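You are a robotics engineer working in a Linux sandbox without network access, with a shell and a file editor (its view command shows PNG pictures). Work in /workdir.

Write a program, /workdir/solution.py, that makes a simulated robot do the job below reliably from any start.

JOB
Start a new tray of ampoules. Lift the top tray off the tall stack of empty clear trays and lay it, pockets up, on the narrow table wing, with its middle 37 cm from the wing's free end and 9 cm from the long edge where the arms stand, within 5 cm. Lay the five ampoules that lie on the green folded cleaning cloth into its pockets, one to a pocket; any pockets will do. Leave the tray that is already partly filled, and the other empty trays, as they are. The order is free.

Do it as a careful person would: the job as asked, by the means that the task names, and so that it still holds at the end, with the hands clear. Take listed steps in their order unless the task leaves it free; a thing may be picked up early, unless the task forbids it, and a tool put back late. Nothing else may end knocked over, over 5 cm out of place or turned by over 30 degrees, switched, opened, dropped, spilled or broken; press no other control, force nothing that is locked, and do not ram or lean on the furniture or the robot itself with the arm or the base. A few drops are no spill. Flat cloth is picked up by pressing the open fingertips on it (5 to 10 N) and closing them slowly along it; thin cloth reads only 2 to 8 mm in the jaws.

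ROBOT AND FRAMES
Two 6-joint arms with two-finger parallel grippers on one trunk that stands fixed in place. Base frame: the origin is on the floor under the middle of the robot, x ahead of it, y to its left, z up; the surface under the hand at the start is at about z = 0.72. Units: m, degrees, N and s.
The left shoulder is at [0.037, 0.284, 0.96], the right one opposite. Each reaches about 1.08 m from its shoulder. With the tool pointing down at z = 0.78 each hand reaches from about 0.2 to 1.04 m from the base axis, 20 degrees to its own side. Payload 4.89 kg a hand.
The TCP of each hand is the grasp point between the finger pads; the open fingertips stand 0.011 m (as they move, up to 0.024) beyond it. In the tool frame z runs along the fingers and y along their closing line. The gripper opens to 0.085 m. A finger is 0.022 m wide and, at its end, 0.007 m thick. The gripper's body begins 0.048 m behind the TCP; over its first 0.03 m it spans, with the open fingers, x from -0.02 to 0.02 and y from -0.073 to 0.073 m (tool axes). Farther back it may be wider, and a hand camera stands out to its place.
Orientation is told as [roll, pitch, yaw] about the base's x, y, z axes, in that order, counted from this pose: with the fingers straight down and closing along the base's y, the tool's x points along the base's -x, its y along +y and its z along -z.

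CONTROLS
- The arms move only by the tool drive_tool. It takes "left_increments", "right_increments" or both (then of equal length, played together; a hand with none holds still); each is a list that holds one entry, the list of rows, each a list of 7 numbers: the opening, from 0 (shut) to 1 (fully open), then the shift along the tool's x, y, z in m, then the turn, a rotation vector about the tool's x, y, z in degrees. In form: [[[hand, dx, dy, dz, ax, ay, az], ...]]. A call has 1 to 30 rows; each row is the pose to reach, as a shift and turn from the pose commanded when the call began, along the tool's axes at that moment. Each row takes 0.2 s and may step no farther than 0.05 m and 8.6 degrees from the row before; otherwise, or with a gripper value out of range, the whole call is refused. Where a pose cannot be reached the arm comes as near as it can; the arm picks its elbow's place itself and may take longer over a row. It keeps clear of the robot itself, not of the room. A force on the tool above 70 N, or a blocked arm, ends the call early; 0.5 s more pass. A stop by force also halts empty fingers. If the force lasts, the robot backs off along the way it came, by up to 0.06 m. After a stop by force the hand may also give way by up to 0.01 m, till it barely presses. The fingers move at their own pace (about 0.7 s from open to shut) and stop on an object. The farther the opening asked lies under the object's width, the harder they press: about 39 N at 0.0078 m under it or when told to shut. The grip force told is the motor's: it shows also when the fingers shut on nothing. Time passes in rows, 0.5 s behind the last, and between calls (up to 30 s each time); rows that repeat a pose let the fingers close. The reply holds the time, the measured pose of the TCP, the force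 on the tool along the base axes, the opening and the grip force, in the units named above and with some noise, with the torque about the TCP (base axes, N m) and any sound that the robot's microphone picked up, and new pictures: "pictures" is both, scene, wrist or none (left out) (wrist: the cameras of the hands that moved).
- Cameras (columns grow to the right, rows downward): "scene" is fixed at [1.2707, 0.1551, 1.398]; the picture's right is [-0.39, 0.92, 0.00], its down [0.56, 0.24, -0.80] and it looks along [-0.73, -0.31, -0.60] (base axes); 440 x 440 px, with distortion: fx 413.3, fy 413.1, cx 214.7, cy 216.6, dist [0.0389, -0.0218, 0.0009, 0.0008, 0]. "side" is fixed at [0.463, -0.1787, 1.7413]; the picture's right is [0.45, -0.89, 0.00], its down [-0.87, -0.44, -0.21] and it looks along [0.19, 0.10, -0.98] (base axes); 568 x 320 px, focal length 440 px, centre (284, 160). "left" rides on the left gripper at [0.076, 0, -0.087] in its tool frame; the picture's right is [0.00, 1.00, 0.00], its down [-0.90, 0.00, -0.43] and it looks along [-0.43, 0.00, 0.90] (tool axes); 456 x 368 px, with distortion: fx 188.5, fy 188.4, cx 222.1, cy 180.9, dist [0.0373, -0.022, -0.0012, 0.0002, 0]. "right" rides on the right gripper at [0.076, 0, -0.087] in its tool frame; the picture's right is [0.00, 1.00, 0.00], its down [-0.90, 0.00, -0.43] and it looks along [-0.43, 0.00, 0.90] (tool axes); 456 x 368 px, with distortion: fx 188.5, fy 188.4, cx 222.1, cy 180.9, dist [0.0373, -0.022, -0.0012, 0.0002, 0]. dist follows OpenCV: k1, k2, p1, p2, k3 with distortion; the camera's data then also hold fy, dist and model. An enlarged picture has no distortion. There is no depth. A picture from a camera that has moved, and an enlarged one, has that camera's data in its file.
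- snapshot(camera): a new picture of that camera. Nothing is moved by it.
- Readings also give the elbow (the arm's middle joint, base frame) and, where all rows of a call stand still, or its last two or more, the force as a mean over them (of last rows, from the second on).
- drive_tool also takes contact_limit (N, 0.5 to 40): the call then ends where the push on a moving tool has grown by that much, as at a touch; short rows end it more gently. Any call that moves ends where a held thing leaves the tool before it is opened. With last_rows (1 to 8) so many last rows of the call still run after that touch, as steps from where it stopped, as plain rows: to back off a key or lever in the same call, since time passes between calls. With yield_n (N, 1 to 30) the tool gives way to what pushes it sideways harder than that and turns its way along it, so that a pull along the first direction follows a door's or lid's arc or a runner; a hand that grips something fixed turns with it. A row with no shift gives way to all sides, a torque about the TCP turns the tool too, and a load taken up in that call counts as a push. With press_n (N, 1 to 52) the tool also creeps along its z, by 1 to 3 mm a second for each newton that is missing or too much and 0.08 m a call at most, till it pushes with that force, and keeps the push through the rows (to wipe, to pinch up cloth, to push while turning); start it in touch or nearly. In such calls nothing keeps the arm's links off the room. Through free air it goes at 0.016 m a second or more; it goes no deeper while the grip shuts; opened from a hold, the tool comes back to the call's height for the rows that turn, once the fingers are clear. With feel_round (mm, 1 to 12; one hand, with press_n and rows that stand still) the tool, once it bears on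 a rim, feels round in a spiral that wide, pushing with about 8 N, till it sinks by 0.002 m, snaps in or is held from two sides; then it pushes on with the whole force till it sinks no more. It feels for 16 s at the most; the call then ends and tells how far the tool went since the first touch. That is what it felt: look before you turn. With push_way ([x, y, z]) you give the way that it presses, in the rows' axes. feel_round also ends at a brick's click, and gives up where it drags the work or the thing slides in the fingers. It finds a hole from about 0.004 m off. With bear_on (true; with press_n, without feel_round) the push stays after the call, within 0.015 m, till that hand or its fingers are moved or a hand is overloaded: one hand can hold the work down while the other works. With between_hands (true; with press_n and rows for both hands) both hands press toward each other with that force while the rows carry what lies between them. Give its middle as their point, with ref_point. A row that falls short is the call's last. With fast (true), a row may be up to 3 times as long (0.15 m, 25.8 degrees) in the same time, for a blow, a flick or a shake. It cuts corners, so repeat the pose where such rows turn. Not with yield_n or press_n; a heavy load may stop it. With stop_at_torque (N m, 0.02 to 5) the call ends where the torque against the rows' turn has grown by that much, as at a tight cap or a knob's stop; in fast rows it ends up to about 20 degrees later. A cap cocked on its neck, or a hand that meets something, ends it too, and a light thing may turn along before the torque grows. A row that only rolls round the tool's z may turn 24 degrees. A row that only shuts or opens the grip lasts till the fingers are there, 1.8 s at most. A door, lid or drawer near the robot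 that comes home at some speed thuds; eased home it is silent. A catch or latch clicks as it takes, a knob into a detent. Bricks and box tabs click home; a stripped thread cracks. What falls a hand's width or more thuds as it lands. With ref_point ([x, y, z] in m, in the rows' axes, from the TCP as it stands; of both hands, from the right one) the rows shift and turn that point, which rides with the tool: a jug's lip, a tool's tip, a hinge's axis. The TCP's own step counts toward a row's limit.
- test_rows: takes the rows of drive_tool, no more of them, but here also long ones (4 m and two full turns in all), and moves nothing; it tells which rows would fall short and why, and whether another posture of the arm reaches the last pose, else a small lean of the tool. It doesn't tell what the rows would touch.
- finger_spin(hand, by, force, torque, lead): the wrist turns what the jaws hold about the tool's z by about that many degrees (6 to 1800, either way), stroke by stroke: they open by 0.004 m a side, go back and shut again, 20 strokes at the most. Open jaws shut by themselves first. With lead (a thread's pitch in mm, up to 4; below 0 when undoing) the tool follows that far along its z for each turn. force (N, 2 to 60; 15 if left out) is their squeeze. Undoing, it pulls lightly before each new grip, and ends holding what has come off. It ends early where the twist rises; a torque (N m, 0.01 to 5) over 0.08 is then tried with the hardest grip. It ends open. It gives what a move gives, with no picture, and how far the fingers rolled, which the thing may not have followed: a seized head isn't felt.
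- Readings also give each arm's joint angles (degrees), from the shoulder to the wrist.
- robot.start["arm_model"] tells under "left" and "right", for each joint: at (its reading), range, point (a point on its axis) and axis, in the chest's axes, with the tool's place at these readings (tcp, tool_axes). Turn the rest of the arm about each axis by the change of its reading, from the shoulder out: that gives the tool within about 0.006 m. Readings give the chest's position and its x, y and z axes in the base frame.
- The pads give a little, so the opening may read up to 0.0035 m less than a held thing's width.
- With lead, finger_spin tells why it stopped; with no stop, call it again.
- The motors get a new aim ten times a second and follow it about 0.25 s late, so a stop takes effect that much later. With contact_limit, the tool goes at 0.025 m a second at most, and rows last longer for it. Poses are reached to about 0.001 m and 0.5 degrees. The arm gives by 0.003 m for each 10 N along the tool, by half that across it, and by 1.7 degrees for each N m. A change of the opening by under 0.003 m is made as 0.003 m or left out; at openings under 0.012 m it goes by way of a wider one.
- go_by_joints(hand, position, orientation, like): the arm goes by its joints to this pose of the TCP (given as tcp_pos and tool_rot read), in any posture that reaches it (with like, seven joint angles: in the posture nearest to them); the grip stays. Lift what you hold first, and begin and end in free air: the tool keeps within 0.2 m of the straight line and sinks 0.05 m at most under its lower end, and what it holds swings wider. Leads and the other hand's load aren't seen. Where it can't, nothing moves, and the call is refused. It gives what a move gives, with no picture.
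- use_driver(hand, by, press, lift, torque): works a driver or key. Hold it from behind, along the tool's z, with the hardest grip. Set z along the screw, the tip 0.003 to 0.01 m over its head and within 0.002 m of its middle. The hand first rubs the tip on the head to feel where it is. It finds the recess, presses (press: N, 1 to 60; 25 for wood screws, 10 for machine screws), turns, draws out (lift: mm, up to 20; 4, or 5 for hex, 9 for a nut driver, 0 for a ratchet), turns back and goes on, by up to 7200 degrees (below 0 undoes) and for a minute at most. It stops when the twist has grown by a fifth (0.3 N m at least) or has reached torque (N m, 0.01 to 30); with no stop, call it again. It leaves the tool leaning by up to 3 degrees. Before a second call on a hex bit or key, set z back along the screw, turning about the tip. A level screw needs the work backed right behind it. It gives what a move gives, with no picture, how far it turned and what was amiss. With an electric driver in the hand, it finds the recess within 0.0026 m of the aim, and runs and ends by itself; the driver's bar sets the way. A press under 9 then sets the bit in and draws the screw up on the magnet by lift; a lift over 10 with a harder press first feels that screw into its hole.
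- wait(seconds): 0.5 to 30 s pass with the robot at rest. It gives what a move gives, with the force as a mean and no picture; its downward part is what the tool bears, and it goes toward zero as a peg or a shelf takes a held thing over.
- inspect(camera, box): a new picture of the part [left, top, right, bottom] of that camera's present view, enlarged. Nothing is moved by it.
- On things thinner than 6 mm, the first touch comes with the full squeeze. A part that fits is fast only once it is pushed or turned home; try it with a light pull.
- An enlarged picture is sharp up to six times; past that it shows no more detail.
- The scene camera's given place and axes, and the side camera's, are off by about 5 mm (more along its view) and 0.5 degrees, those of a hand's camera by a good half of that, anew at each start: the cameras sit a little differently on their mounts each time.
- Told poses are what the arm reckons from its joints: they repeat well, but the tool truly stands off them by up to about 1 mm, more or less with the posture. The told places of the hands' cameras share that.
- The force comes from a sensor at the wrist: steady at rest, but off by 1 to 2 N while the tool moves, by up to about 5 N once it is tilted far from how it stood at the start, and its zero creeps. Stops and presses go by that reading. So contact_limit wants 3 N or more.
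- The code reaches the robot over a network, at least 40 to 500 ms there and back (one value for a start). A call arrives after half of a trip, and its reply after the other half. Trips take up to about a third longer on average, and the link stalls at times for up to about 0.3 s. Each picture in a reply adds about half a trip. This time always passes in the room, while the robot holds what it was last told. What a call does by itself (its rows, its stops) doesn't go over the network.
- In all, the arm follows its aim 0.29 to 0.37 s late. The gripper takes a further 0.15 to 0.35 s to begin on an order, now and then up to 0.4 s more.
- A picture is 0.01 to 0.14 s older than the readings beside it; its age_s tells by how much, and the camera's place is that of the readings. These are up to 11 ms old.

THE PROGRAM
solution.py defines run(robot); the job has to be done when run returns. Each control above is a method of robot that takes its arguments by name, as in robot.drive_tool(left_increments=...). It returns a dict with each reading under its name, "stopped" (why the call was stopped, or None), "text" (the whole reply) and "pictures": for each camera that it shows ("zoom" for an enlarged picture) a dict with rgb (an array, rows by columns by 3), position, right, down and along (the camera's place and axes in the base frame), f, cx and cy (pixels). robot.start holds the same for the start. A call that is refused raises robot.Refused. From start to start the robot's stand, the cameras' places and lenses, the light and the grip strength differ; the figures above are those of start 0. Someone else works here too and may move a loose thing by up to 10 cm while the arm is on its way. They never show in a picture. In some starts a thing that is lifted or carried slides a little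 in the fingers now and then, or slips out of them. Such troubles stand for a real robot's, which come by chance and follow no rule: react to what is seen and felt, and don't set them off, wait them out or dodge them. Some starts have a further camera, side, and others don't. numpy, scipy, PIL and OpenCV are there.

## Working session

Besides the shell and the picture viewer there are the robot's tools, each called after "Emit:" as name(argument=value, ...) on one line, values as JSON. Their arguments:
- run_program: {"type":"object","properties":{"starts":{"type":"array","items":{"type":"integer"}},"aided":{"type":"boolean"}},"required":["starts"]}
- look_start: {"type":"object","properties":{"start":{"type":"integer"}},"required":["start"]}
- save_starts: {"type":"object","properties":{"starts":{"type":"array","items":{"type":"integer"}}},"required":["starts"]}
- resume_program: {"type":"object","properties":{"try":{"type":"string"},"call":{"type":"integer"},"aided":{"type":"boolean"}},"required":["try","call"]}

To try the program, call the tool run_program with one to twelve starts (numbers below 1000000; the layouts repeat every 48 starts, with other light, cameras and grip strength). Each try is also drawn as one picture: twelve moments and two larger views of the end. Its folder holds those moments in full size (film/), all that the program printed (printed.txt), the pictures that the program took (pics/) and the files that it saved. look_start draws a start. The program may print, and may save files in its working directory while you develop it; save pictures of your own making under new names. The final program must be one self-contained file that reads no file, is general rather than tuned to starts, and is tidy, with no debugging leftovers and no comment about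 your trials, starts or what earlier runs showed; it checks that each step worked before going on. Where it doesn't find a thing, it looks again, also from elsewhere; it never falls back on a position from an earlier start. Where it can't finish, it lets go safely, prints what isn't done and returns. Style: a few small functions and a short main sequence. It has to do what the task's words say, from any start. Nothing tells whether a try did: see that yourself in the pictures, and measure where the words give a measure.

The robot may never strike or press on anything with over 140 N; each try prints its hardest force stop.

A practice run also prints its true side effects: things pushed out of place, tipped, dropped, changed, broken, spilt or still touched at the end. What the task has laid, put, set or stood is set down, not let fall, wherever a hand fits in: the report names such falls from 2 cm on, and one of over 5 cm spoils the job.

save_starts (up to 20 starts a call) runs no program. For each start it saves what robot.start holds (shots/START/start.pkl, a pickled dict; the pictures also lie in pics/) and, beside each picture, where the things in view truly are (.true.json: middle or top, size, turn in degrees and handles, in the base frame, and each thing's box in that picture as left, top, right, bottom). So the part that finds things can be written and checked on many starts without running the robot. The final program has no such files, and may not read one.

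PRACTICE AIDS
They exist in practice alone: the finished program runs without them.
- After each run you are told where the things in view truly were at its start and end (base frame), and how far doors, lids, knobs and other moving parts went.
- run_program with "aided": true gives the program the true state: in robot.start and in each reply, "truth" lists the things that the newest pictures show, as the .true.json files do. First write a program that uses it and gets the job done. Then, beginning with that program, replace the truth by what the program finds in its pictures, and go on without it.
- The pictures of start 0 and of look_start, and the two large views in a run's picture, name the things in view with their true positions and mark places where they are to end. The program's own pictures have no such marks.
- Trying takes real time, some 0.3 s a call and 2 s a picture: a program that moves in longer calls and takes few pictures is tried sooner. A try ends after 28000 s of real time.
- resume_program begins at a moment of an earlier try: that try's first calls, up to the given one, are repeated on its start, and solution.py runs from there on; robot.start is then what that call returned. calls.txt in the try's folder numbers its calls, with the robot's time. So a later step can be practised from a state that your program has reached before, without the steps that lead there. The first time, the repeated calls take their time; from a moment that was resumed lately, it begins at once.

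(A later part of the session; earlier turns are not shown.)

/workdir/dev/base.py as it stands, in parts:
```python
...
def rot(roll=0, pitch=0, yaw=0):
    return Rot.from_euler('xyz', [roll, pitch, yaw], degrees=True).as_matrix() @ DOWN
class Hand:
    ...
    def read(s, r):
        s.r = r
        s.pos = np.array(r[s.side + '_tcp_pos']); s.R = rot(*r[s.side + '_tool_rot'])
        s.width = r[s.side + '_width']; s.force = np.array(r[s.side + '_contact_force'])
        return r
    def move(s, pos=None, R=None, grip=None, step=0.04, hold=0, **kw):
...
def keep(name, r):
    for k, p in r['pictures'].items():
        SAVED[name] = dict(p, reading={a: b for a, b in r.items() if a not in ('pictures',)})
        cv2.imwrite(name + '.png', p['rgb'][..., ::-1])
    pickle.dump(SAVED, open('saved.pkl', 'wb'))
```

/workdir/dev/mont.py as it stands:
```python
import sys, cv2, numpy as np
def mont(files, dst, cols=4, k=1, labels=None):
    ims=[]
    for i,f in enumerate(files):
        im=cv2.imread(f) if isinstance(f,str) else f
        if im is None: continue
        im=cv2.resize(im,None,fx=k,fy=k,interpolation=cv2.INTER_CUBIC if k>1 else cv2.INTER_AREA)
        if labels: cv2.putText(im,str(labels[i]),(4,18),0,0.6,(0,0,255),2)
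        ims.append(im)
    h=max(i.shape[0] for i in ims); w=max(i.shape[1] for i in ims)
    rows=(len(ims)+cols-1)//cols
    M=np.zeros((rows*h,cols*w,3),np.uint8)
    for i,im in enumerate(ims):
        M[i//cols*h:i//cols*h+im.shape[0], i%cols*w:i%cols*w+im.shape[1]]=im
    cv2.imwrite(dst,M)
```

```bash
cd /workdir; cat dev/base.py > solution.py; cat >> solution.py <<'E'
def show(r, tag, n=2):
    print(tag, r['time_s'], r['right_tcp_pos'], r['right_tool_rot'], r['right_width'], r['right_gripper_force'], r['right_contact_force'], (r['stopped'] or '')[:60])
    for t in [t for t in r['truth'] if t['name'] == 'empty ampoule tray' and 'centre' in t][:n]: print('    ', t['centre'], t['yaw'], t['tilt'], t['foot_top_z'])
def run(robot):
    o = np.array([0.69, -0.13, 0.72])
    R = Hand(robot, 'right'); L = Hand(robot, 'left')
    n = -R.R[:, 2]
    box = [160, 190, 290, 290]
    keep('w1', robot.inspect(camera='left', box=box))
    for w in (54, 51, 48, 45):
        show(R.move(grip=w / 85, hold=4, pictures='both'), f'grip{w}')
        if R.r['right_gripper_force'] > 3: break
    keep('w2', robot.inspect(camera='left', box=box))
    keep('r2', robot.inspect(camera='right', box=[160, 170, 284, 270]))
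    show(R.move(R.pos + 0.015 * n, step=0.003, hold=2, pictures='both'), 'up')
    keep('w3', robot.inspect(camera='left', box=box))
    show(R.move(R.pos + 0.015 * n, step=0.01, hold=2, pictures='both'), 'up')
    keep('r3', robot.snapshot(camera='right'))
    g = o + [-0.11, -0.04, 0]
    G2 = rot(yaw=90)
    show(R.move(g + [0, 0, 0.08], G2, step=0.02, pictures='both'), 'over',1)
    show(R.move(g + [0, 0, 0.03], G2, step=0.02, pictures='both'), 'over',1)
    show(R.move(g + [0, 0, 0.015], G2, step=0.002, contact_limit=3, pictures='both'), 'touch',1)
    show(R.move(grip=70 / 85, hold=4, pictures='both'), 'open',1)
    show(R.move(g + [0, 0, 0.08], G2, step=0.02, pictures='both'), 'up',1)
    keep('r4', robot.snapshot(camera='right'))
E
```

```text
(no output)
```

Emit:
resume_program(try="runs/006_start0", call=9, aided=true)

```text
start 0: the program ran to its end; ended at 45 s after 17 calls; force stops 0; side effects: none; picture: runs/008_start0/film.png
truly, at the start (base frame, m): empty ampoule tray middle [0.806, -0.179, 0.771], turned -88.0 degrees; narrow table wing top [0.69, -0.13, 0.72], turned -90.0 degrees; ampoule middle [0.636, -0.005, 0.745], turned -90.0 degrees; empty ampoule tray top [0.806, -0.179, 0.768], turned -88.0 degrees; ampoule middle [0.636, 0.04, 0.745], turned -90.0 degrees; ampoule middle [0.636, 0.085, 0.745], turned -90.0 degrees; ampoule middle [0.636, 0.13, 0.745], turned -90.0 degrees; ampoule middle [0.696, 0.06, 0.745], turned -90.0 degrees; ampoule middle [0.673, -0.215, 0.726], turned -87.0 degrees; ampoule middle [0.673, -0.228, 0.726], turned -87.0 degrees; ampoule middle [0.672, -0.202, 0.726], turned -87.0 degrees; ampoule middle [0.674, -0.241, 0.726], turned -87.0 degrees; ampoule middle [0.671, -0.189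, 0.726], turned -87.0 degrees; ampoule middle [0.675, -0.254, 0.726], turned -87.0 degrees; begun ampoule tray middle [0.674, -0.248, 0.723], turned -87.0 degrees; empty ampoule tray middle [0.804, -0.179, 0.764], turned -88.0 degrees
truly, at the end (base frame, m): empty ampoule tray middle [0.796, -0.179, 0.77], turned -88.0 degrees; narrow table wing top [0.69, -0.13, 0.72], turned -90.0 degrees; ampoule middle [0.636, -0.005, 0.745], turned -90.0 degrees; empty ampoule tray top [0.796, -0.179, 0.768], turned -88.0 degrees; ampoule middle [0.636, 0.04, 0.745], turned -90.0 degrees; ampoule middle [0.636, 0.085, 0.745], turned -90.0 degrees; ampoule middle [0.636, 0.13, 0.745], turned -90.0 degrees; ampoule middle [0.696, 0.06, 0.745], turned -90.0 degrees; carton end flap middle [0.818, -0.025, 0.729], turned to 0.0 degrees (shut 0.0, open 92.0); ampoule middle [0.671, -0.189, 0.726], turned -87.0 degrees; ampoule middle [0.672, -0.202, 0.726], turned -87.0 degrees; ampoule middle [0.673, -0.215, 0.726], turned -87.0 degrees; ampoule middle [0.673, -0.228, 0.726], turned -87.0 degrees; carton front panel middle [0.813, 0.05, 0.738], turned to 0.9 degrees (shut 86.0, open 0.0); ampoule middle [0.674, -0.241, 0.726], turned -87.0 degrees; carton side panel middle [0.78, 0.048, 0.73], turned to 0.9 degrees (shut 86.0, open 0.0)
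truly, parts that move: carton end flap turns from 0 (shut) to 92 (open) degrees: 0 at the start, 0 to 0 on the way, 0 at the end; carton front panel turns from 86 (shut) to 0 (open) degrees: 0.9 at the start, 0.9 to 0.9 on the way, 0.9 at the end; carton side panel turns from 86 (shut) to 0 (open) degrees: 0.9 at the start, 0.9 to 0.9 on the way, 0.9 at the end
grip54 19.9 [0.8081, -0.1795, 0.7902] [4.0, -0.1, 91.9] 0.0544 0.3 [-0.3, -0.5, 0.9] 
     [0.804, -0.179, 0.771] -88.0 4 [0.765, 0.776]
     [0.803, -0.179, 0.764] -88.0 3 [0.759, 0.769]
grip51 22.0 [0.8082, -0.1795, 0.7903] [4.0, -0.1, 91.9] 0.0512 0.2 [-0.3, -0.4, 0.8] 
     [0.802, -0.179, 0.77] -88.0 3 [0.765, 0.776]
     [0.802, -0.18, 0.764] -88.0 3 [0.759, 0.768]
grip48 24.2 [0.8082, -0.1795, 0.7906] [4.1, -0.1, 91.9] 0.0484 0.0 [-0.4, -0.3, 1.0] 
     [0.801, -0.179, 0.77] -88.0 3 [0.765, 0.775]
     [0.8, -0.18, 0.763] -88.0 2 [0.759, 0.768]
grip45 26.3 [0.8078, -0.1796, 0.7914] [4.2, -0.2, 91.9] 0.044 2.9 [0.1, -0.5, 2.8] 
     [0.798, -0.179, 0.77] -88.0 3 [0.765, 0.775]
     [0.798, -0.18, 0.763] -88.0 2 [0.759, 0.768]
up 29.8 [0.808, -0.1794, 0.8048] [4.2, -0.1, 91.9] 0.046 0.1 [-0.2, -0.2, -0.5] 
     [0.796, -0.179, 0.77] -88.0 3 [0.765, 0.775]
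     [0.796, -0.18, 0.763] -88.0 2 [0.759, 0.768]
up 32.1 [0.8098, -0.1798, 0.82] [4.2, -0.1, 91.9] 0.046 0.0 [0.0, -0.3, -0.4] 
     [0.796, -0.179, 0.77] -88.0 3 [0.765, 0.775]
     [0.796, -0.18, 0.763] -88.0 2 [0.759, 0.768]
over 36.0 [0.5796, -0.1699, 0.7993] [-0.2, -0.3, 90.4] 0.046 0.1 [0.1, -0.4, -0.3] 
     [0.796, -0.179, 0.77] -88.0 3 [0.765, 0.775]
over 37.8 [0.5807, -0.1704, 0.75] [0.0, 0.1, 89.4] 0.046 0.1 [0.5, -0.3, -0.3] 
     [0.796, -0.179, 0.77] -88.0 3 [0.765, 0.775]
touch 40.1 [0.58, -0.1705, 0.7414] [0.0, 0.1, 90.0] 0.046 0.0 [0.4, -0.4, 0.8] stopped in row 7 (right hand): the force on the tool changed
     [0.796, -0.179, 0.77] -88.0 3 [0.765, 0.775]
open 42.7 [0.5799, -0.1705, 0.7415] [-0.1, 0.1, 90.0] 0.07 0.1 [0.3, -0.5, 0.4] 
     [0.796, -0.179, 0.77] -88.0 3 [0.765, 0.775]
up 44.4 [0.5792, -0.1695, 0.8003] [-0.1, 0.1, 90.0] 0.07 0.0 [-0.3, -0.5, -0.6] 
     [0.796, -0.179, 0.77] -88.0 3 [0.765, 0.775]
```

```bash
cd /workdir; python3 -c "
import sys; sys.path.insert(0,'dev')
from mont import *
d='runs/008_start0/'
mont([d+n+'.png' for n in ['w1','w2','r2','w3']],'view/m1.png',2,1.6)
"
```

```text
(no output)
```

View /workdir/view/m1.png

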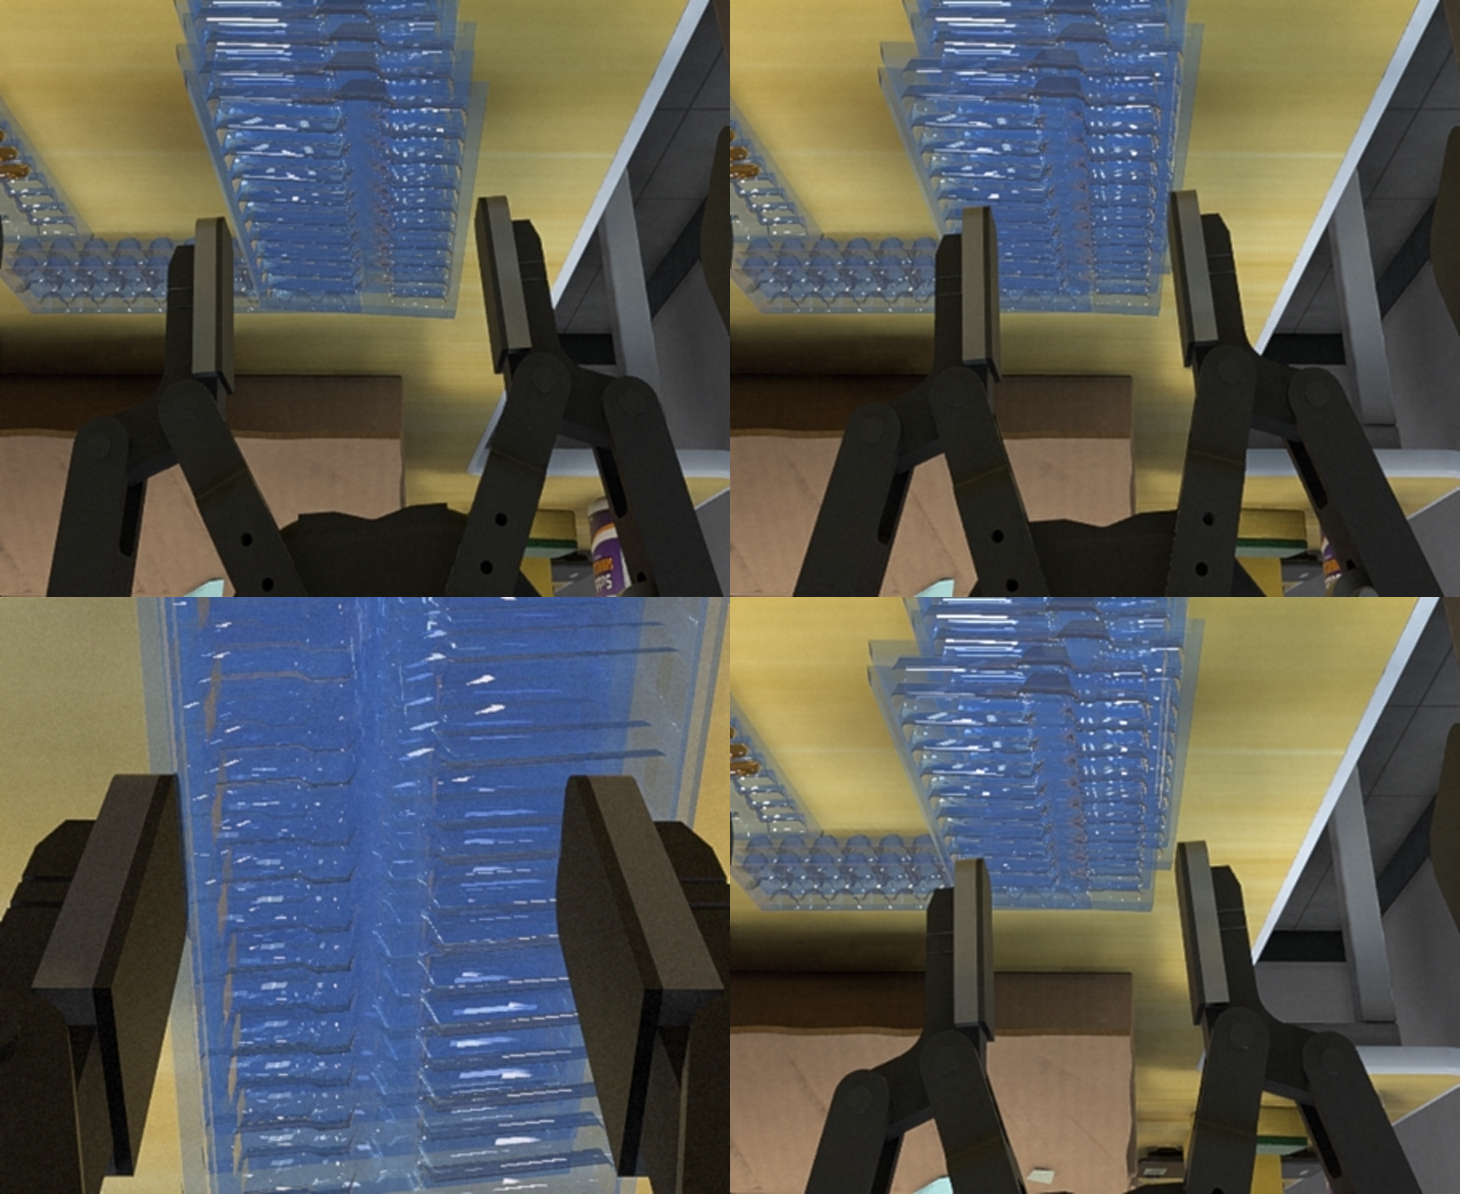

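```bash
cd /workdir; cat dev/base.py > solution.py; cat >> solution.py <<'E'
def show(r, tag, n=2):
    print(tag, r['time_s'], r['right_tcp_pos'], r['right_tool_rot'], r['right_width'], r['right_gripper_force'], r['right_contact_force'], (r['stopped'] or '')[:60])
    for t in [t for t in r['truth'] if t['name'] == 'empty ampoule tray' and 'centre' in t][:n]: print('    ', t['centre'], t['yaw'], t['tilt'], t['foot_top_z'])
def run(robot):
    o = np.array([0.69, -0.13, 0.72])
    R = Hand(robot, 'right'); L = Hand(robot, 'left')
    st = o + [0.116, -0.049, 0.0505]
    G = rot(pitch=-4) @ Rot.from_euler('z', -92, degrees=True).as_matrix()
    n = -G[:, 2]
    top = st + 0.0035 * n
    R.move(top + 0.07 * n, G, grip=72 / 85)
    box = [160, 190, 290, 290]
    show(R.move(top + (0.019 - 0.0045) * n, G, step=0.01, hold=2, pictures='both'), 'down')
    keep('w1', robot.inspect(camera='left', box=box))
    for w in (62, 59, 56, 53):
        show(R.move(grip=w / 85, hold=4, pictures='both'), f'grip{w}')
        if R.r['right_gripper_force'] > 3: break
    keep('w2', robot.inspect(camera='left', box=box))
    keep('r2', robot.inspect(camera='right', box=[160, 170, 284, 270]))
    show(R.move(R.pos + 0.015 * n, step=0.003, hold=2, pictures='both'), 'up')
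    keep('w3', robot.inspect(camera='left', box=box))
    show(R.move(R.pos + 0.015 * n, step=0.01, hold=2, pictures='both'), 'up')
    keep('r3', robot.snapshot(camera='right'))
    g = o + [-0.11, -0.04, 0]
    G2 = rot(yaw=90)
    show(R.move(g + [0, 0, 0.08], G2, step=0.02, pictures='both'), 'over',1)
    show(R.move(g + [0, 0, 0.03], G2, step=0.02, pictures='both'), 'over',1)
    keep('r5', robot.snapshot(camera='right'))
    show(R.move(g + [0, 0, 0.015], G2, step=0.002, contact_limit=3, pictures='both'), 'touch',1)
    show(R.move(grip=70 / 85, hold=4, pictures='both'), 'open',1)
    show(R.move(g + [0, 0, 0.08], G2, step=0.02, pictures='both'), 'up',1)
    keep('r4', robot.snapshot(camera='right'))
E
```

```text
(no output)
```

Emit:
resume_program(try="runs/006_start0", call=3, aided=true)

```text
start 0: the program ran to its end; ended at 38 s after 19 calls; force stops 0; side effects: none; picture: runs/009_start0/film.png
truly, at the start (base frame, m): empty ampoule tray middle [0.806, -0.179, 0.771], turned -88.0 degrees; narrow table wing top [0.69, -0.13, 0.72], turned -90.0 degrees; ampoule middle [0.636, -0.005, 0.745], turned -90.0 degrees; empty ampoule tray top [0.806, -0.179, 0.768], turned -88.0 degrees; ampoule middle [0.636, 0.04, 0.745], turned -90.0 degrees; ampoule middle [0.636, 0.085, 0.745], turned -90.0 degrees; ampoule middle [0.636, 0.13, 0.745], turned -90.0 degrees; ampoule middle [0.696, 0.06, 0.745], turned -90.0 degrees; ampoule middle [0.673, -0.215, 0.726], turned -87.0 degrees; ampoule middle [0.673, -0.228, 0.726], turned -87.0 degrees; ampoule middle [0.672, -0.202, 0.726], turned -87.0 degrees; ampoule middle [0.674, -0.241, 0.726], turned -87.0 degrees; ampoule middle [0.671, -0.189, 0.726], turned -87.0 degrees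; ampoule middle [0.675, -0.254, 0.726], turned -87.0 degrees; begun ampoule tray middle [0.674, -0.248, 0.723], turned -87.0 degrees; empty ampoule tray middle [0.804, -0.179, 0.764], turned -88.0 degrees
truly, at the end (base frame, m): empty ampoule tray middle [0.581, -0.17, 0.723], turned -90.0 degrees; narrow table wing top [0.69, -0.13, 0.72], turned -90.0 degrees; ampoule middle [0.636, -0.005, 0.745], turned -90.0 degrees; empty ampoule tray top [0.581, -0.17, 0.721], turned -90.0 degrees; ampoule middle [0.636, 0.04, 0.745], turned -90.0 degrees; ampoule middle [0.636, 0.085, 0.745], turned -90.0 degrees; ampoule middle [0.636, 0.13, 0.745], turned -90.0 degrees; ampoule middle [0.696, 0.06, 0.745], turned -90.0 degrees; carton end flap middle [0.818, -0.025, 0.729], turned to 0.0 degrees (shut 0.0, open 92.0); ampoule middle [0.671, -0.189, 0.726], turned -87.0 degrees; ampoule middle [0.672, -0.202, 0.726], turned -87.0 degrees; ampoule middle [0.673, -0.215, 0.726], turned -87.0 degrees; ampoule middle [0.673, -0.228, 0.726], turned -87.0 degrees; carton front panel middle [0.813, 0.05, 0.738], turned to 0.9 degrees (shut 86.0, open 0.0); ampoule middle [0.674, -0.241, 0.726], turned -87.0 degrees; carton side panel middle [0.78, 0.048, 0.73], turned to 0.9 degrees (shut 86.0, open 0.0)
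truly, parts that move: carton front panel turns from 86 (shut) to 0 (open) degrees: 0.9 at the start, 0.9 to 0.9 on the way, 0.9 at the end; carton side panel turns from 86 (shut) to 0 (open) degrees: 0.9 at the start, 0.9 to 0.9 on the way, 0.9 at the end; carton side panel turns from 86 (shut) to 0 (open) degrees: 0.9 at the start, 0.9 to 0.9 on the way, 0.9 at the end; carton end flap turns from 0 (shut) to 92 (open) degrees: 0 at the start, 0 to 0 on the way, 0 at the end; carton side panel turns from 86 (shut) to 0 (open) degrees: 0.9 at the start, 0.9 to 0.9 on the way, 0.9 at the end
down 11.0 [0.8047, -0.1796, 0.788] [-4.0, 0.1, 91.8] 0.072 0.2 [-0.3, -0.2, -0.3] 
     [0.806, -0.179, 0.771] -88.0 4 [0.765, 0.776]
     [0.804, -0.179, 0.764] -88.0 3 [0.759, 0.769]
grip62 13.9 [0.8048, -0.1796, 0.7882] [-4.0, 0.1, 92.3] 0.062 0.1 [-0.5, -0.2, 0.1] 
     [0.806, -0.179, 0.771] -88.0 4 [0.765, 0.776]
     [0.804, -0.179, 0.764] -88.0 3 [0.759, 0.769]
grip59 16.1 [0.8048, -0.1796, 0.7882] [-4.0, 0.1, 92.3] 0.06 2.4 [-0.5, -0.2, 0.1] 
     [0.806, -0.179, 0.771] -88.0 4 [0.765, 0.776]
     [0.804, -0.179, 0.764] -88.0 3 [0.759, 0.769]
grip56 18.6 [0.8048, -0.1796, 0.7883] [-4.0, 0.1, 92.3] 0.06 17.2 [-0.4, -0.1, 0.1] 
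     [0.806, -0.179, 0.771] -88.0 4 [0.765, 0.776]
     [0.804, -0.179, 0.764] -88.0 3 [0.759, 0.769]
up 21.9 [0.8036, -0.1793, 0.803] [-4.0, 0.1, 92.3] 0.06 16.6 [0.0, -0.5, -0.2] 
     [0.805, -0.179, 0.785] -88.0 4 [0.78, 0.791]
     [0.804, -0.179, 0.764] -88.0 3 [0.759, 0.769]
up 24.4 [0.8035, -0.1792, 0.8184] [-4.0, 0.1, 92.3] 0.06 16.6 [0.6, -0.6, -0.6] 
     [0.805, -0.179, 0.801] -88.0 4 [0.795, 0.806]
     [0.804, -0.179, 0.764] -88.0 3 [0.759, 0.769]
over 28.4 [0.5791, -0.1692, 0.7992] [0.0, -0.1, 89.8] 0.06 16.8 [0.5, -0.3, 0.1] 
     [0.579, -0.169, 0.781] -90.0 1 [0.777, 0.785]
over 30.1 [0.5801, -0.17, 0.7501] [0.0, 0.0, 89.8] 0.06 17.7 [-0.7, -0.8, 0.4] 
     [0.58, -0.17, 0.732] -90.0 1 [0.728, 0.736]
touch 33.0 [0.5805, -0.1699, 0.7417] [-0.2, 0.1, 89.9] 0.06 17.4 [-0.4, -0.1, 0.1] stopped in row 7 (right hand): the force on the tool changed
     [0.581, -0.17, 0.724] -90.0 0 [0.72, 0.727]
open 35.5 [0.5805, -0.1699, 0.7417] [-0.2, 0.1, 89.9] 0.0704 0.2 [-0.4, -0.4, 0.3] 
     [0.581, -0.17, 0.723] -90.0 0 [0.72, 0.727]
up 37.2 [0.5798, -0.17, 0.7999] [-0.2, 0.1, 90.4] 0.0704 0.0 [0.1, -0.4, 0.2] 
     [0.581, -0.17, 0.723] -90.0 0 [0.72, 0.727]
```

```bash
cd /workdir; python3 -c "
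import sys; sys.path.insert(0,'dev')
from mont import *
d='runs/009_start0/'
mont([d+n+'.png' for n in ['w2','w3','r2','r3','r5','r4']],'view/m1.png',3,1.2)
"
```

```text
(no output)
```

View /workdir/view/m1.png

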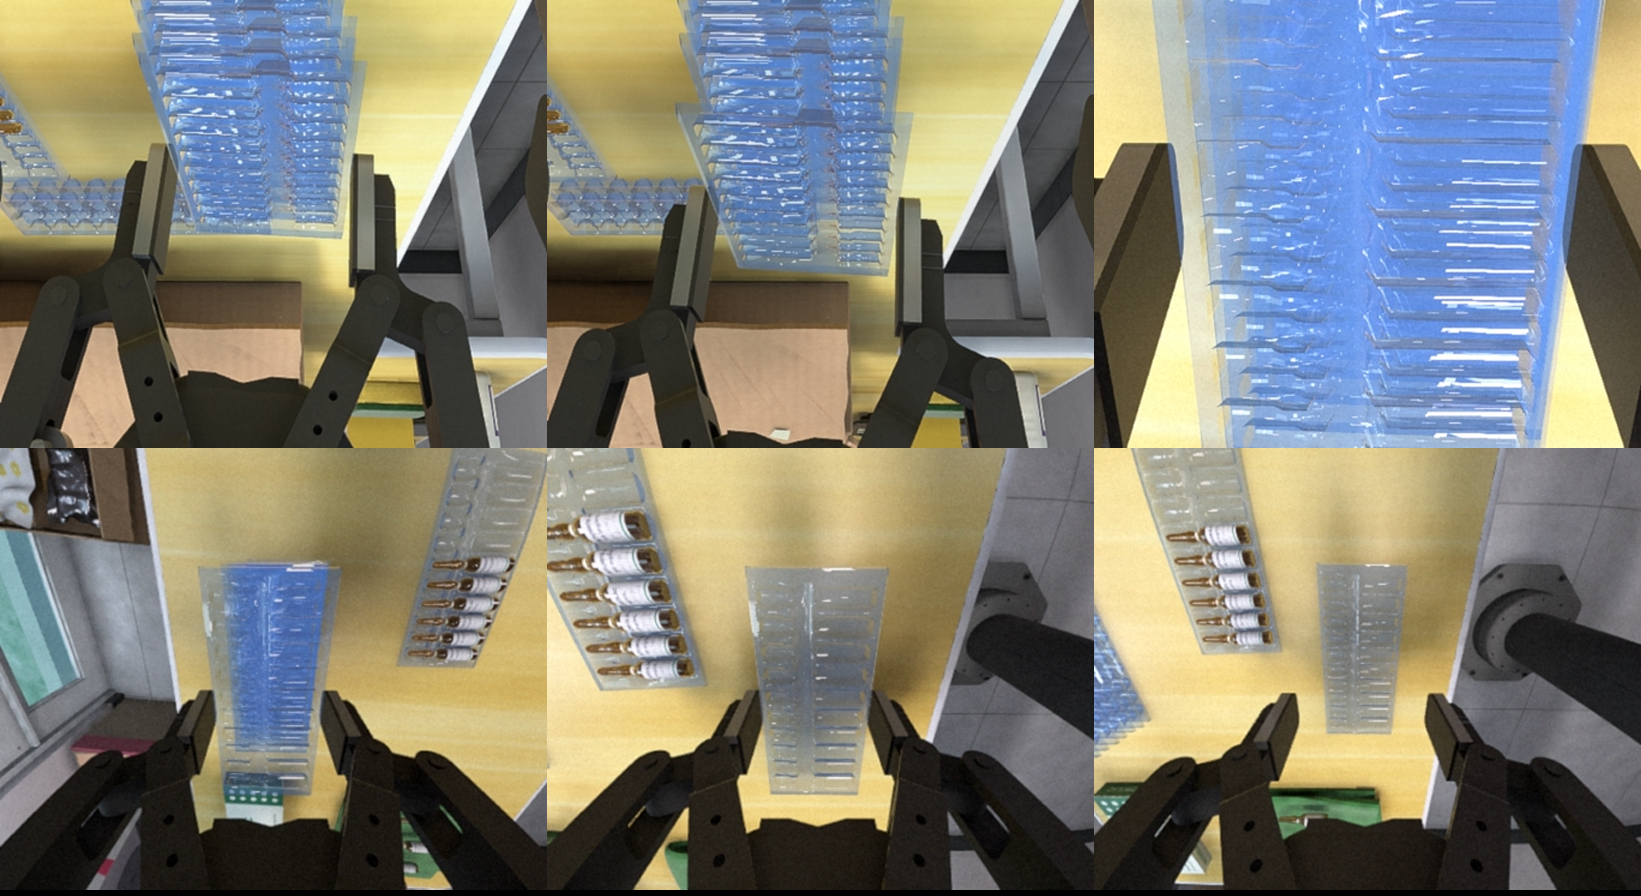

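```bash
cd /workdir; tail -3 runs/009_start0/calls.txt; cat dev/base.py > solution.py; cat >> solution.py <<'E'
def show(r, tag):
    print(tag, r['time_s'], r['right_tcp_pos'], r['right_tool_rot'], r['right_width'], r['right_gripper_force'], r['right_contact_force'], (r['stopped'] or '')[:60])
def amps(r):
    for t in r['truth']:
        if 'centre' in t and t['centre'][0] < 0.62 and t['centre'][2] < 0.8: print('    ', t['name'], t['centre'], t['yaw'], t['tilt'], t['foot_top_z'])
def run(robot):
    o = np.array([0.69, -0.13, 0.72])
    R = Hand(robot, 'right'); L = Hand(robot, 'left')
    L.move([0.6, 0.3, 1.0]); L.move([0.45, 0.45, 1.05], rot())
    R.read(L.r)
    A = [(0.636, -0.005), (0.636, 0.04), (0.636, 0.085), (0.636, 0.13), (0.696, 0.06)]
    off = [(0, 0), (0.002, 0), (-0.002, 0), (0, 0.003), (0.004, 0)]
    tray = np.array([0.581, -0.17, 0.7263])
    for k, (a, d) in enumerate(zip(A, off)):
        p = np.array([a[0] - 0.010, a[1], 0.7452 + 0.0242 - 0.0025])
        R.move(p + [0, 0, 0.035], rot(), grip=24 / 85)
        if k == 0: keep('p0', robot.inspect(camera='right', box=[172, 160, 272, 240]))
        R.move(p, step=0.01, hold=2)
        if k == 0: keep('p1', robot.inspect(camera='right', box=[172, 170, 272, 250]))
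        show(R.move(grip=6 / 85, hold=4), 'grip')
        show(R.move(p + [0, 0, 0.02], step=0.01), 'up')
        q = tray + [-0.010 + d[0], -0.0585 + 0.026 * k + d[1], 0.0242 - 0.0025]
        R.move(q + [0, 0, 0.04]); R.move(q + [0, 0, 0.012], step=0.01, hold=1)
        if k in (0, 1): keep(f'h{k}', robot.inspect(camera='right', box=[172, 170, 272, 250]))
        show(R.move(q + [0, 0, -0.002], step=0.002, contact_limit=3), 'touch')
        show(R.move(grip=16 / 85, hold=3), 'open')
        amps(R.move(q + [0, 0, 0.03], step=0.01, pictures='both'))
    R.move(tray + [0.0, 0, 0.06], grip=1, hold=3)
    keep('e0', robot.inspect(camera='right', box=[130, 130, 314, 280]))
    R.move(tray + [0.07, 0, 0.06], grip=1, hold=3)
    keep('e1', robot.inspect(camera='right', box=[120, 20, 324, 180]))
E
```

```text
20 35.5 s drive_tool
21 37.2 s drive_tool
22 37.7 s snapshot
```

Emit:
resume_program(try="runs/009_start0", call=21, aided=true)

```text
start 0: the program ran to its end; ended at 143 s after 55 calls; force stops 0; side effects: none; picture: runs/010_start0/film.png
truly, at the start (base frame, m): empty ampoule tray middle [0.806, -0.179, 0.771], turned -88.0 degrees; narrow table wing top [0.69, -0.13, 0.72], turned -90.0 degrees; ampoule middle [0.636, -0.005, 0.745], turned -90.0 degrees; empty ampoule tray top [0.806, -0.179, 0.768], turned -88.0 degrees; ampoule middle [0.636, 0.04, 0.745], turned -90.0 degrees; ampoule middle [0.636, 0.085, 0.745], turned -90.0 degrees; ampoule middle [0.636, 0.13, 0.745], turned -90.0 degrees; ampoule middle [0.696, 0.06, 0.745], turned -90.0 degrees; ampoule middle [0.673, -0.215, 0.726], turned -87.0 degrees; ampoule middle [0.673, -0.228, 0.726], turned -87.0 degrees; ampoule middle [0.672, -0.202, 0.726], turned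 -87.0 degrees; ampoule middle [0.674, -0.241, 0.726], turned -87.0 degrees; ampoule middle [0.671, -0.189, 0.726], turned -87.0 degrees; ampoule middle [0.675, -0.254, 0.726], turned -87.0 degrees; begun ampoule tray middle [0.674, -0.248, 0.723], turned -87.0 degrees; empty ampoule tray middle [0.804, -0.179, 0.764], turned -88.0 degrees
truly, at the end (base frame, m): empty ampoule tray middle [0.581, -0.171, 0.723], turned -90.0 degrees; narrow table wing top [0.69, -0.13, 0.72], turned -90.0 degrees; ampoule middle [0.581, -0.23, 0.726], turned -90.0 degrees; empty ampoule tray top [0.581, -0.171, 0.721], turned -90.0 degrees; ampoule middle [0.584, -0.204, 0.728], turned -89.0 degrees; ampoule middle [0.58, -0.179, 0.728], turned -96.0 degrees; ampoule middle [0.582, -0.152, 0.726], turned 90.0 degrees; ampoule middle [0.586, -0.126, 0.728], turned -85.0 degrees; ampoule middle [0.671, -0.189, 0.726], turned -87.0 degrees; ampoule middle [0.672, -0.202, 0.726], turned -87.0 degrees; ampoule middle [0.673, -0.215, 0.726], turned -87.0 degrees; ampoule middle [0.673, -0.228, 0.726], turned -87.0 degrees; ampoule middle [0.674, -0.241, 0.726], turned -87.0 degrees; begun ampoule tray middle [0.674, -0.248, 0.723], turned -87.0 degrees; ampoule middle [0.675, -0.254, 0.726], turned -87.0 degrees; empty ampoule tray middle [0.804, -0.179, 0.764], turned -88.0 degrees
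truly, parts that move: carton front panel turns from 86 (shut) to 0 (open) degrees: 0.9 at the start, 0.9 to 0.9 on the way, 0.9 at the end; carton side panel turns from 86 (shut) to 0 (open) degrees: 0.9 at the start, 0.9 to 0.9 on the way, 0.9 at the end; carton side panel turns from 86 (shut) to 0 (open) degrees: 0.9 at the start, 0.9 to 0.9 on the way, 0.9 at the end; carton end flap turns from 0 (shut) to 92 (open) degrees: 0 at the start, 0 to 0 on the way, 0 at the end; carton side panel turns from 86 (shut) to 0 (open) degrees: 0.9 at the start, 0.9 to 0.9 on the way, 0.9 at the end; carton end flap turns from 0 (shut) to 92 (open) degrees: 0 at the start, 0 to 0 on the way, 0 at the end; carton end flap turns from 0 (shut) to 92 (open) degrees: 0 at the start, 0 to 0 on the way, 0 at the end
1] 
touch 78.6 [0.5736, -0.2025, 0.7511] [0.2, 0.0, 0.1] 0.0104 22.6 [0.3, -0.2, 1.6] stopped in row 7 (right hand): the force on the tool changed
open 80.7 [0.5735, -0.2025, 0.7512] [0.2, 0.0, 0.1] 0.0164 0.1 [0.1, -0.3, 0.1] 
     empty ampoule tray [0.581, -0.171, 0.723] -90.0 0 [0.72, 0.727]
     ampoule [0.58, -0.23, 0.726] -90.0 1 [0.721, 0.732]
     ampoule [0.584, -0.204, 0.728] -88.0 28 [0.719, 0.737]
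grip 89.5 [0.626, 0.0853, 0.7673] [-0.1, 0.1, 0.1] 0.0104 21.9 [-0.2, -0.5, -0.3] 
up 90.8 [0.6263, 0.0843, 0.786] [-0.1, 0.1, 0.1] 0.0104 21.8 [0.0, -0.4, -0.2] 
touch 96.8 [0.5689, -0.176, 0.753] [-0.1, 0.1, 0.1] 0.0104 22.3 [0.1, -0.6, 1.4] stopped in row 6 (right hand): the force on the tool changed
open 98.9 [0.5688, -0.1759, 0.753] [-0.1, 0.1, 0.1] 0.0164 0.0 [-0.2, -0.5, 0.0] 
     empty ampoule tray [0.581, -0.171, 0.723] -90.0 0 [0.72, 0.727]
     ampoule [0.58, -0.23, 0.726] -90.0 2 [0.721, 0.732]
     ampoule [0.584, -0.204, 0.728] -88.0 28 [0.719, 0.737]
     ampoule [0.58, -0.179, 0.728] -96.0 32 [0.716, 0.739]
grip 109.3 [0.6255, 0.1311, 0.767] [-0.1, 0.1, 0.1] 0.0104 22.8 [-0.1, 0.1, 0.0] 
up 110.6 [0.6268, 0.1292, 0.7868] [-0.1, 0.1, 0.1] 0.0104 22.9 [0.0, -0.4, -0.2] 
touch 116.9 [0.5714, -0.1474, 0.7527] [0.1, -0.2, 0.1] 0.0104 23.1 [-0.3, 0.3, 1.5] stopped in row 7 (right hand): the force on the tool changed
open 118.8 [0.5713, -0.1474, 0.7527] [0.1, -0.2, 0.1] 0.0164 0.0 [0.0, 0.2, -0.1] 
     empty ampoule tray [0.581, -0.171, 0.723] -90.0 0 [0.72, 0.727]
     ampoule [0.58, -0.23, 0.726] -90.0 2 [0.721, 0.732]
     ampoule [0.584, -0.204, 0.728] -88.0 28 [0.719, 0.736]
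     ampoule [0.58, -0.179, 0.728] -96.0 32 [0.716, 0.739]
     ampoule [0.581, -0.151, 0.726] 90.0 95 [0.721, 0.732]
grip 127.5 [0.686, 0.0597, 0.767] [-0.2, 0.0, 0.1] 0.0104 23.1 [-0.3, -0.4, 0.6] 
up 128.7 [0.6855, 0.0604, 0.7865] [-0.2, 0.0, 0.1] 0.0104 22.9 [-0.3, 0.2, -0.5] 
touch 134.9 [0.5756, -0.1239, 0.7501] [-0.2, -0.1, 0.1] 0.0104 22.6 [-1.1, -0.2, 2.3] stopped in row 8 (right hand): the force on the tool changed
open 137.0 [0.5757, -0.1239, 0.75] [-0.2, -0.1, 0.1] 0.0164 0.1 [-0.4, 0.2, 0.2] 
     empty ampoule tray [0.581, -0.171, 0.723] -90.0 0 [0.72, 0.727]
     ampoule [0.581, -0.23, 0.726] -90.0 5 [0.721, 0.732]
     ampoule [0.584, -0.204, 0.728] -89.0 27 [0.719, 0.736]
     ampoule [0.58, -0.179, 0.728] -96.0 31 [0.716, 0.739]
     ampoule [0.582, -0.152, 0.726] 90.0 96 [0.721, 0.732]
     ampoule [0.586, -0.126, 0.728] -85.0 58 [0.719, 0.737]
```

```bash
cd /workdir; cat runs/010_start0/printed.txt | grep -v '^up\|^open' | head -24| cut -c1-170; python3 -c "
import sys; sys.path.insert(0,'dev')
from mont import *
d='runs/010_start0/'
mont([d+n+'.png' for n in ['p0','p1','h0','h1','e0','e1']],'view/m1.png',3,1.3)
"
```

```text
grip 52.4 [0.6266, -0.005, 0.7672] [-0.1, 0.2, -0.3] 0.0104 24.3 [-0.1, 0.3, 0.3] 
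touch 60.1 [0.5714, -0.228, 0.7506] [-0.1, 0.2, -0.3] 0.0104 24.0 [0.1, -0.2, 1.1] stopped in row 8 (right hand): the force on the tool changed
     empty ampoule tray [0.581, -0.171, 0.723] -90.0 0 [0.72, 0.727]
     ampoule [0.58, -0.229, 0.726] -90.0 1 [0.721, 0.732]
grip 70.5 [0.6255, 0.0395, 0.7676] [0.2, 0.1, 0.1] 0.0104 22.6 [0.1, -0.4, 0.6] 
touch 78.6 [0.5736, -0.2025, 0.7511] [0.2, 0.0, 0.1] 0.0104 22.6 [0.3, -0.2, 1.6] stopped in row 7 (right hand): the force on the tool changed
     empty ampoule tray [0.581, -0.171, 0.723] -90.0 0 [0.72, 0.727]
     ampoule [0.58, -0.23, 0.726] -90.0 1 [0.721, 0.732]
     ampoule [0.584, -0.204, 0.728] -88.0 28 [0.719, 0.737]
grip 89.5 [0.626, 0.0853, 0.7673] [-0.1, 0.1, 0.1] 0.0104 21.9 [-0.2, -0.5, -0.3] 
touch 96.8 [0.5689, -0.176, 0.753] [-0.1, 0.1, 0.1] 0.0104 22.3 [0.1, -0.6, 1.4] stopped in row 6 (right hand): the force on the tool changed
     empty ampoule tray [0.581, -0.171, 0.723] -90.0 0 [0.72, 0.727]
     ampoule [0.58, -0.23, 0.726] -90.0 2 [0.721, 0.732]
     ampoule [0.584, -0.204, 0.728] -88.0 28 [0.719, 0.737]
     ampoule [0.58, -0.179, 0.728] -96.0 32 [0.716, 0.739]
grip 109.3 [0.6255, 0.1311, 0.767] [-0.1, 0.1, 0.1] 0.0104 22.8 [-0.1, 0.1, 0.0] 
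touch 116.9 [0.5714, -0.1474, 0.7527] [0.1, -0.2, 0.1] 0.0104 23.1 [-0.3, 0.3, 1.5] stopped in row 7 (right hand): the force on the tool changed
     empty ampoule tray [0.581, -0.171, 0.723] -90.0 0 [0.72, 0.727]
     ampoule [0.58, -0.23, 0.726] -90.0 2 [0.721, 0.732]
     ampoule [0.584, -0.204, 0.728] -88.0 28 [0.719, 0.736]
     ampoule [0.58, -0.179, 0.728] -96.0 32 [0.716, 0.739]
     ampoule [0.581, -0.151, 0.726] 90.0 95 [0.721, 0.732]
grip 127.5 [0.686, 0.0597, 0.767] [-0.2, 0.0, 0.1] 0.0104 23.1 [-0.3, -0.4, 0.6] 
touch 134.9 [0.5756, -0.1239, 0.7501] [-0.2, -0.1, 0.1] 0.0104 22.6 [-1.1, -0.2, 2.3] stopped in row 8 (right hand): the force on the tool changed
```

View /workdir/view/m1.png

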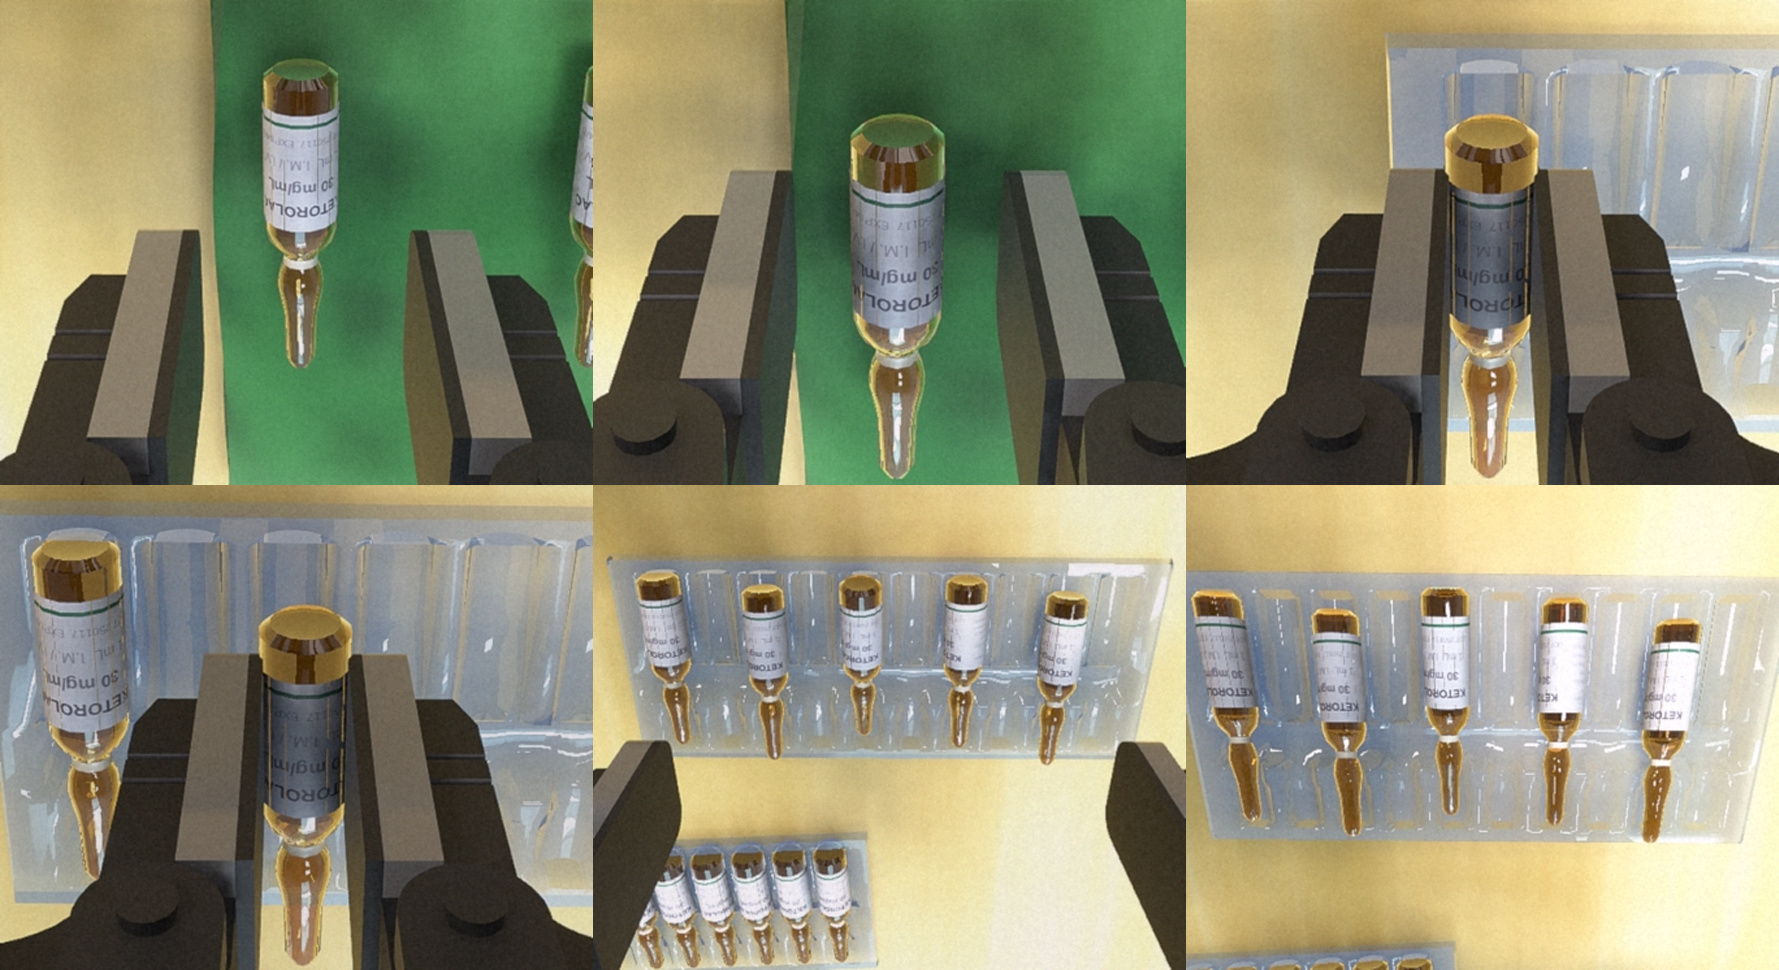

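```bash
cd /workdir; cat dev/base.py > solution.py; cat >> solution.py <<'E'
def things(r, name):
    return [t for t in r['truth'] if t['name'] == name and 'centre' in t]
def rel(R, name):
    ts = things(R.r, name)
    if not ts: return None
    t = min(ts, key=lambda t: np.linalg.norm(np.array(t['centre']) - R.pos - [0, 0, -0.02]))
    return np.round(1000 * (np.array(t['centre']) - R.pos), 1).tolist(), t['yaw'], t['tilt']
def log(R, tag, name):
    r = R.r
    print(tag, r['time_s'], r['right_width'], r['right_gripper_force'], rel(R, name), (r['stopped'] or '')[:130] if 'changed by' not in (r['stopped'] or '') else 'touch', [l for l in r['text'].split('\n') if 'sound' in l or 'heard' in l])
def run(robot):
    o = np.array([t for t in robot.start['truth'] if 'wing' in t['name']][0]['top'])
    R = Hand(robot, 'right'); L = Hand(robot, 'left')
    L.move([0.45, 0.45, 1.05], rot())
    TN = 'empty ampoule tray'
    P = dict(pictures='wrist')
    t = max(things(robot.start, TN), key=lambda t: t['centre'][2])
    st = np.array(t['centre']) - [0, 0, 0.0005]
    G = rot(pitch=-4) @ Rot.from_euler('z', -92, degrees=True).as_matrix()
    n = -G[:, 2]
    top = st + 0.0035 * n
    R.move(top + 0.07 * n, G, grip=72 / 85, **P); log(R, 'hover', TN)
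    R.move(top + (0.019 - 0.0045) * n, G, step=0.01, hold=1)
    R.move(grip=54 / 85, hold=4, **P); log(R, 'grip', TN)
    R.move(R.pos + 0.015 * n, step=0.005, **P); log(R, 'up', TN)
    g = o + [-0.11, -0.04, 0]
    G2 = rot(yaw=90)
    R.move(g + [0, 0, 0.08], G2, step=0.02, **P); log(R, 'over', TN)
    R.move(g + [0, 0, 0.03], G2, step=0.02, **P); log(R, 'low', TN)
    R.move(g + [0, 0, 0.015], G2, step=0.002, contact_limit=3)
    R.move(grip=70 / 85, hold=2)
    R.move(g + [0, 0, 0.08], G2, step=0.02, **P); log(R, 'left', TN)
    A = [(-54, 125), (-54, 170), (-54, 215), (-54, 260), (6, 190)]
    tray = g + [0.0005, 0, 0.0063]
    for k, a in enumerate(A):
        p = o + [a[0] / 1000 - 0.010, a[1] / 1000, 0.0252 + 0.0242 - 0.0025]
        R.move(p + [0, 0, 0.035], rot(), grip=24 / 85, **P); log(R, f'{k} hover', 'ampoule')
        R.move(p, step=0.01, hold=1)
        R.move(grip=6 / 85, hold=2)
        R.move(p + [0, 0, 0.015], step=0.01, **P); log(R, '  up', 'ampoule')
        q = tray + [-0.010, -0.0585 + 0.026 * k, 0.0242 - 0.0025]
        R.move(q + [0, 0, 0.03], step=0.02, **P); log(R, '  over', 'ampoule')
        R.move(q + [0, 0, 0.008], step=0.01, **P); log(R, '  low', 'ampoule')
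        R.move(q + [0, 0, -0.002], step=0.002, contact_limit=3)
        R.move(grip=16 / 85, hold=1)
        R.move(q + [0, 0, 0.03], step=0.01)
    R.move(tray + [0.0, 0, 0.15], grip=1, pictures='both')
    for t in R.r['truth']:
        if 'centre' in t and 'carton' not in t['name']: print(t['name'][:7], np.round(1000 * (np.array(t['centre']) - o)).astype(int).tolist(), t.get('yaw'), t.get('tilt'), end='; ')
E
```

```text
(no output)
```

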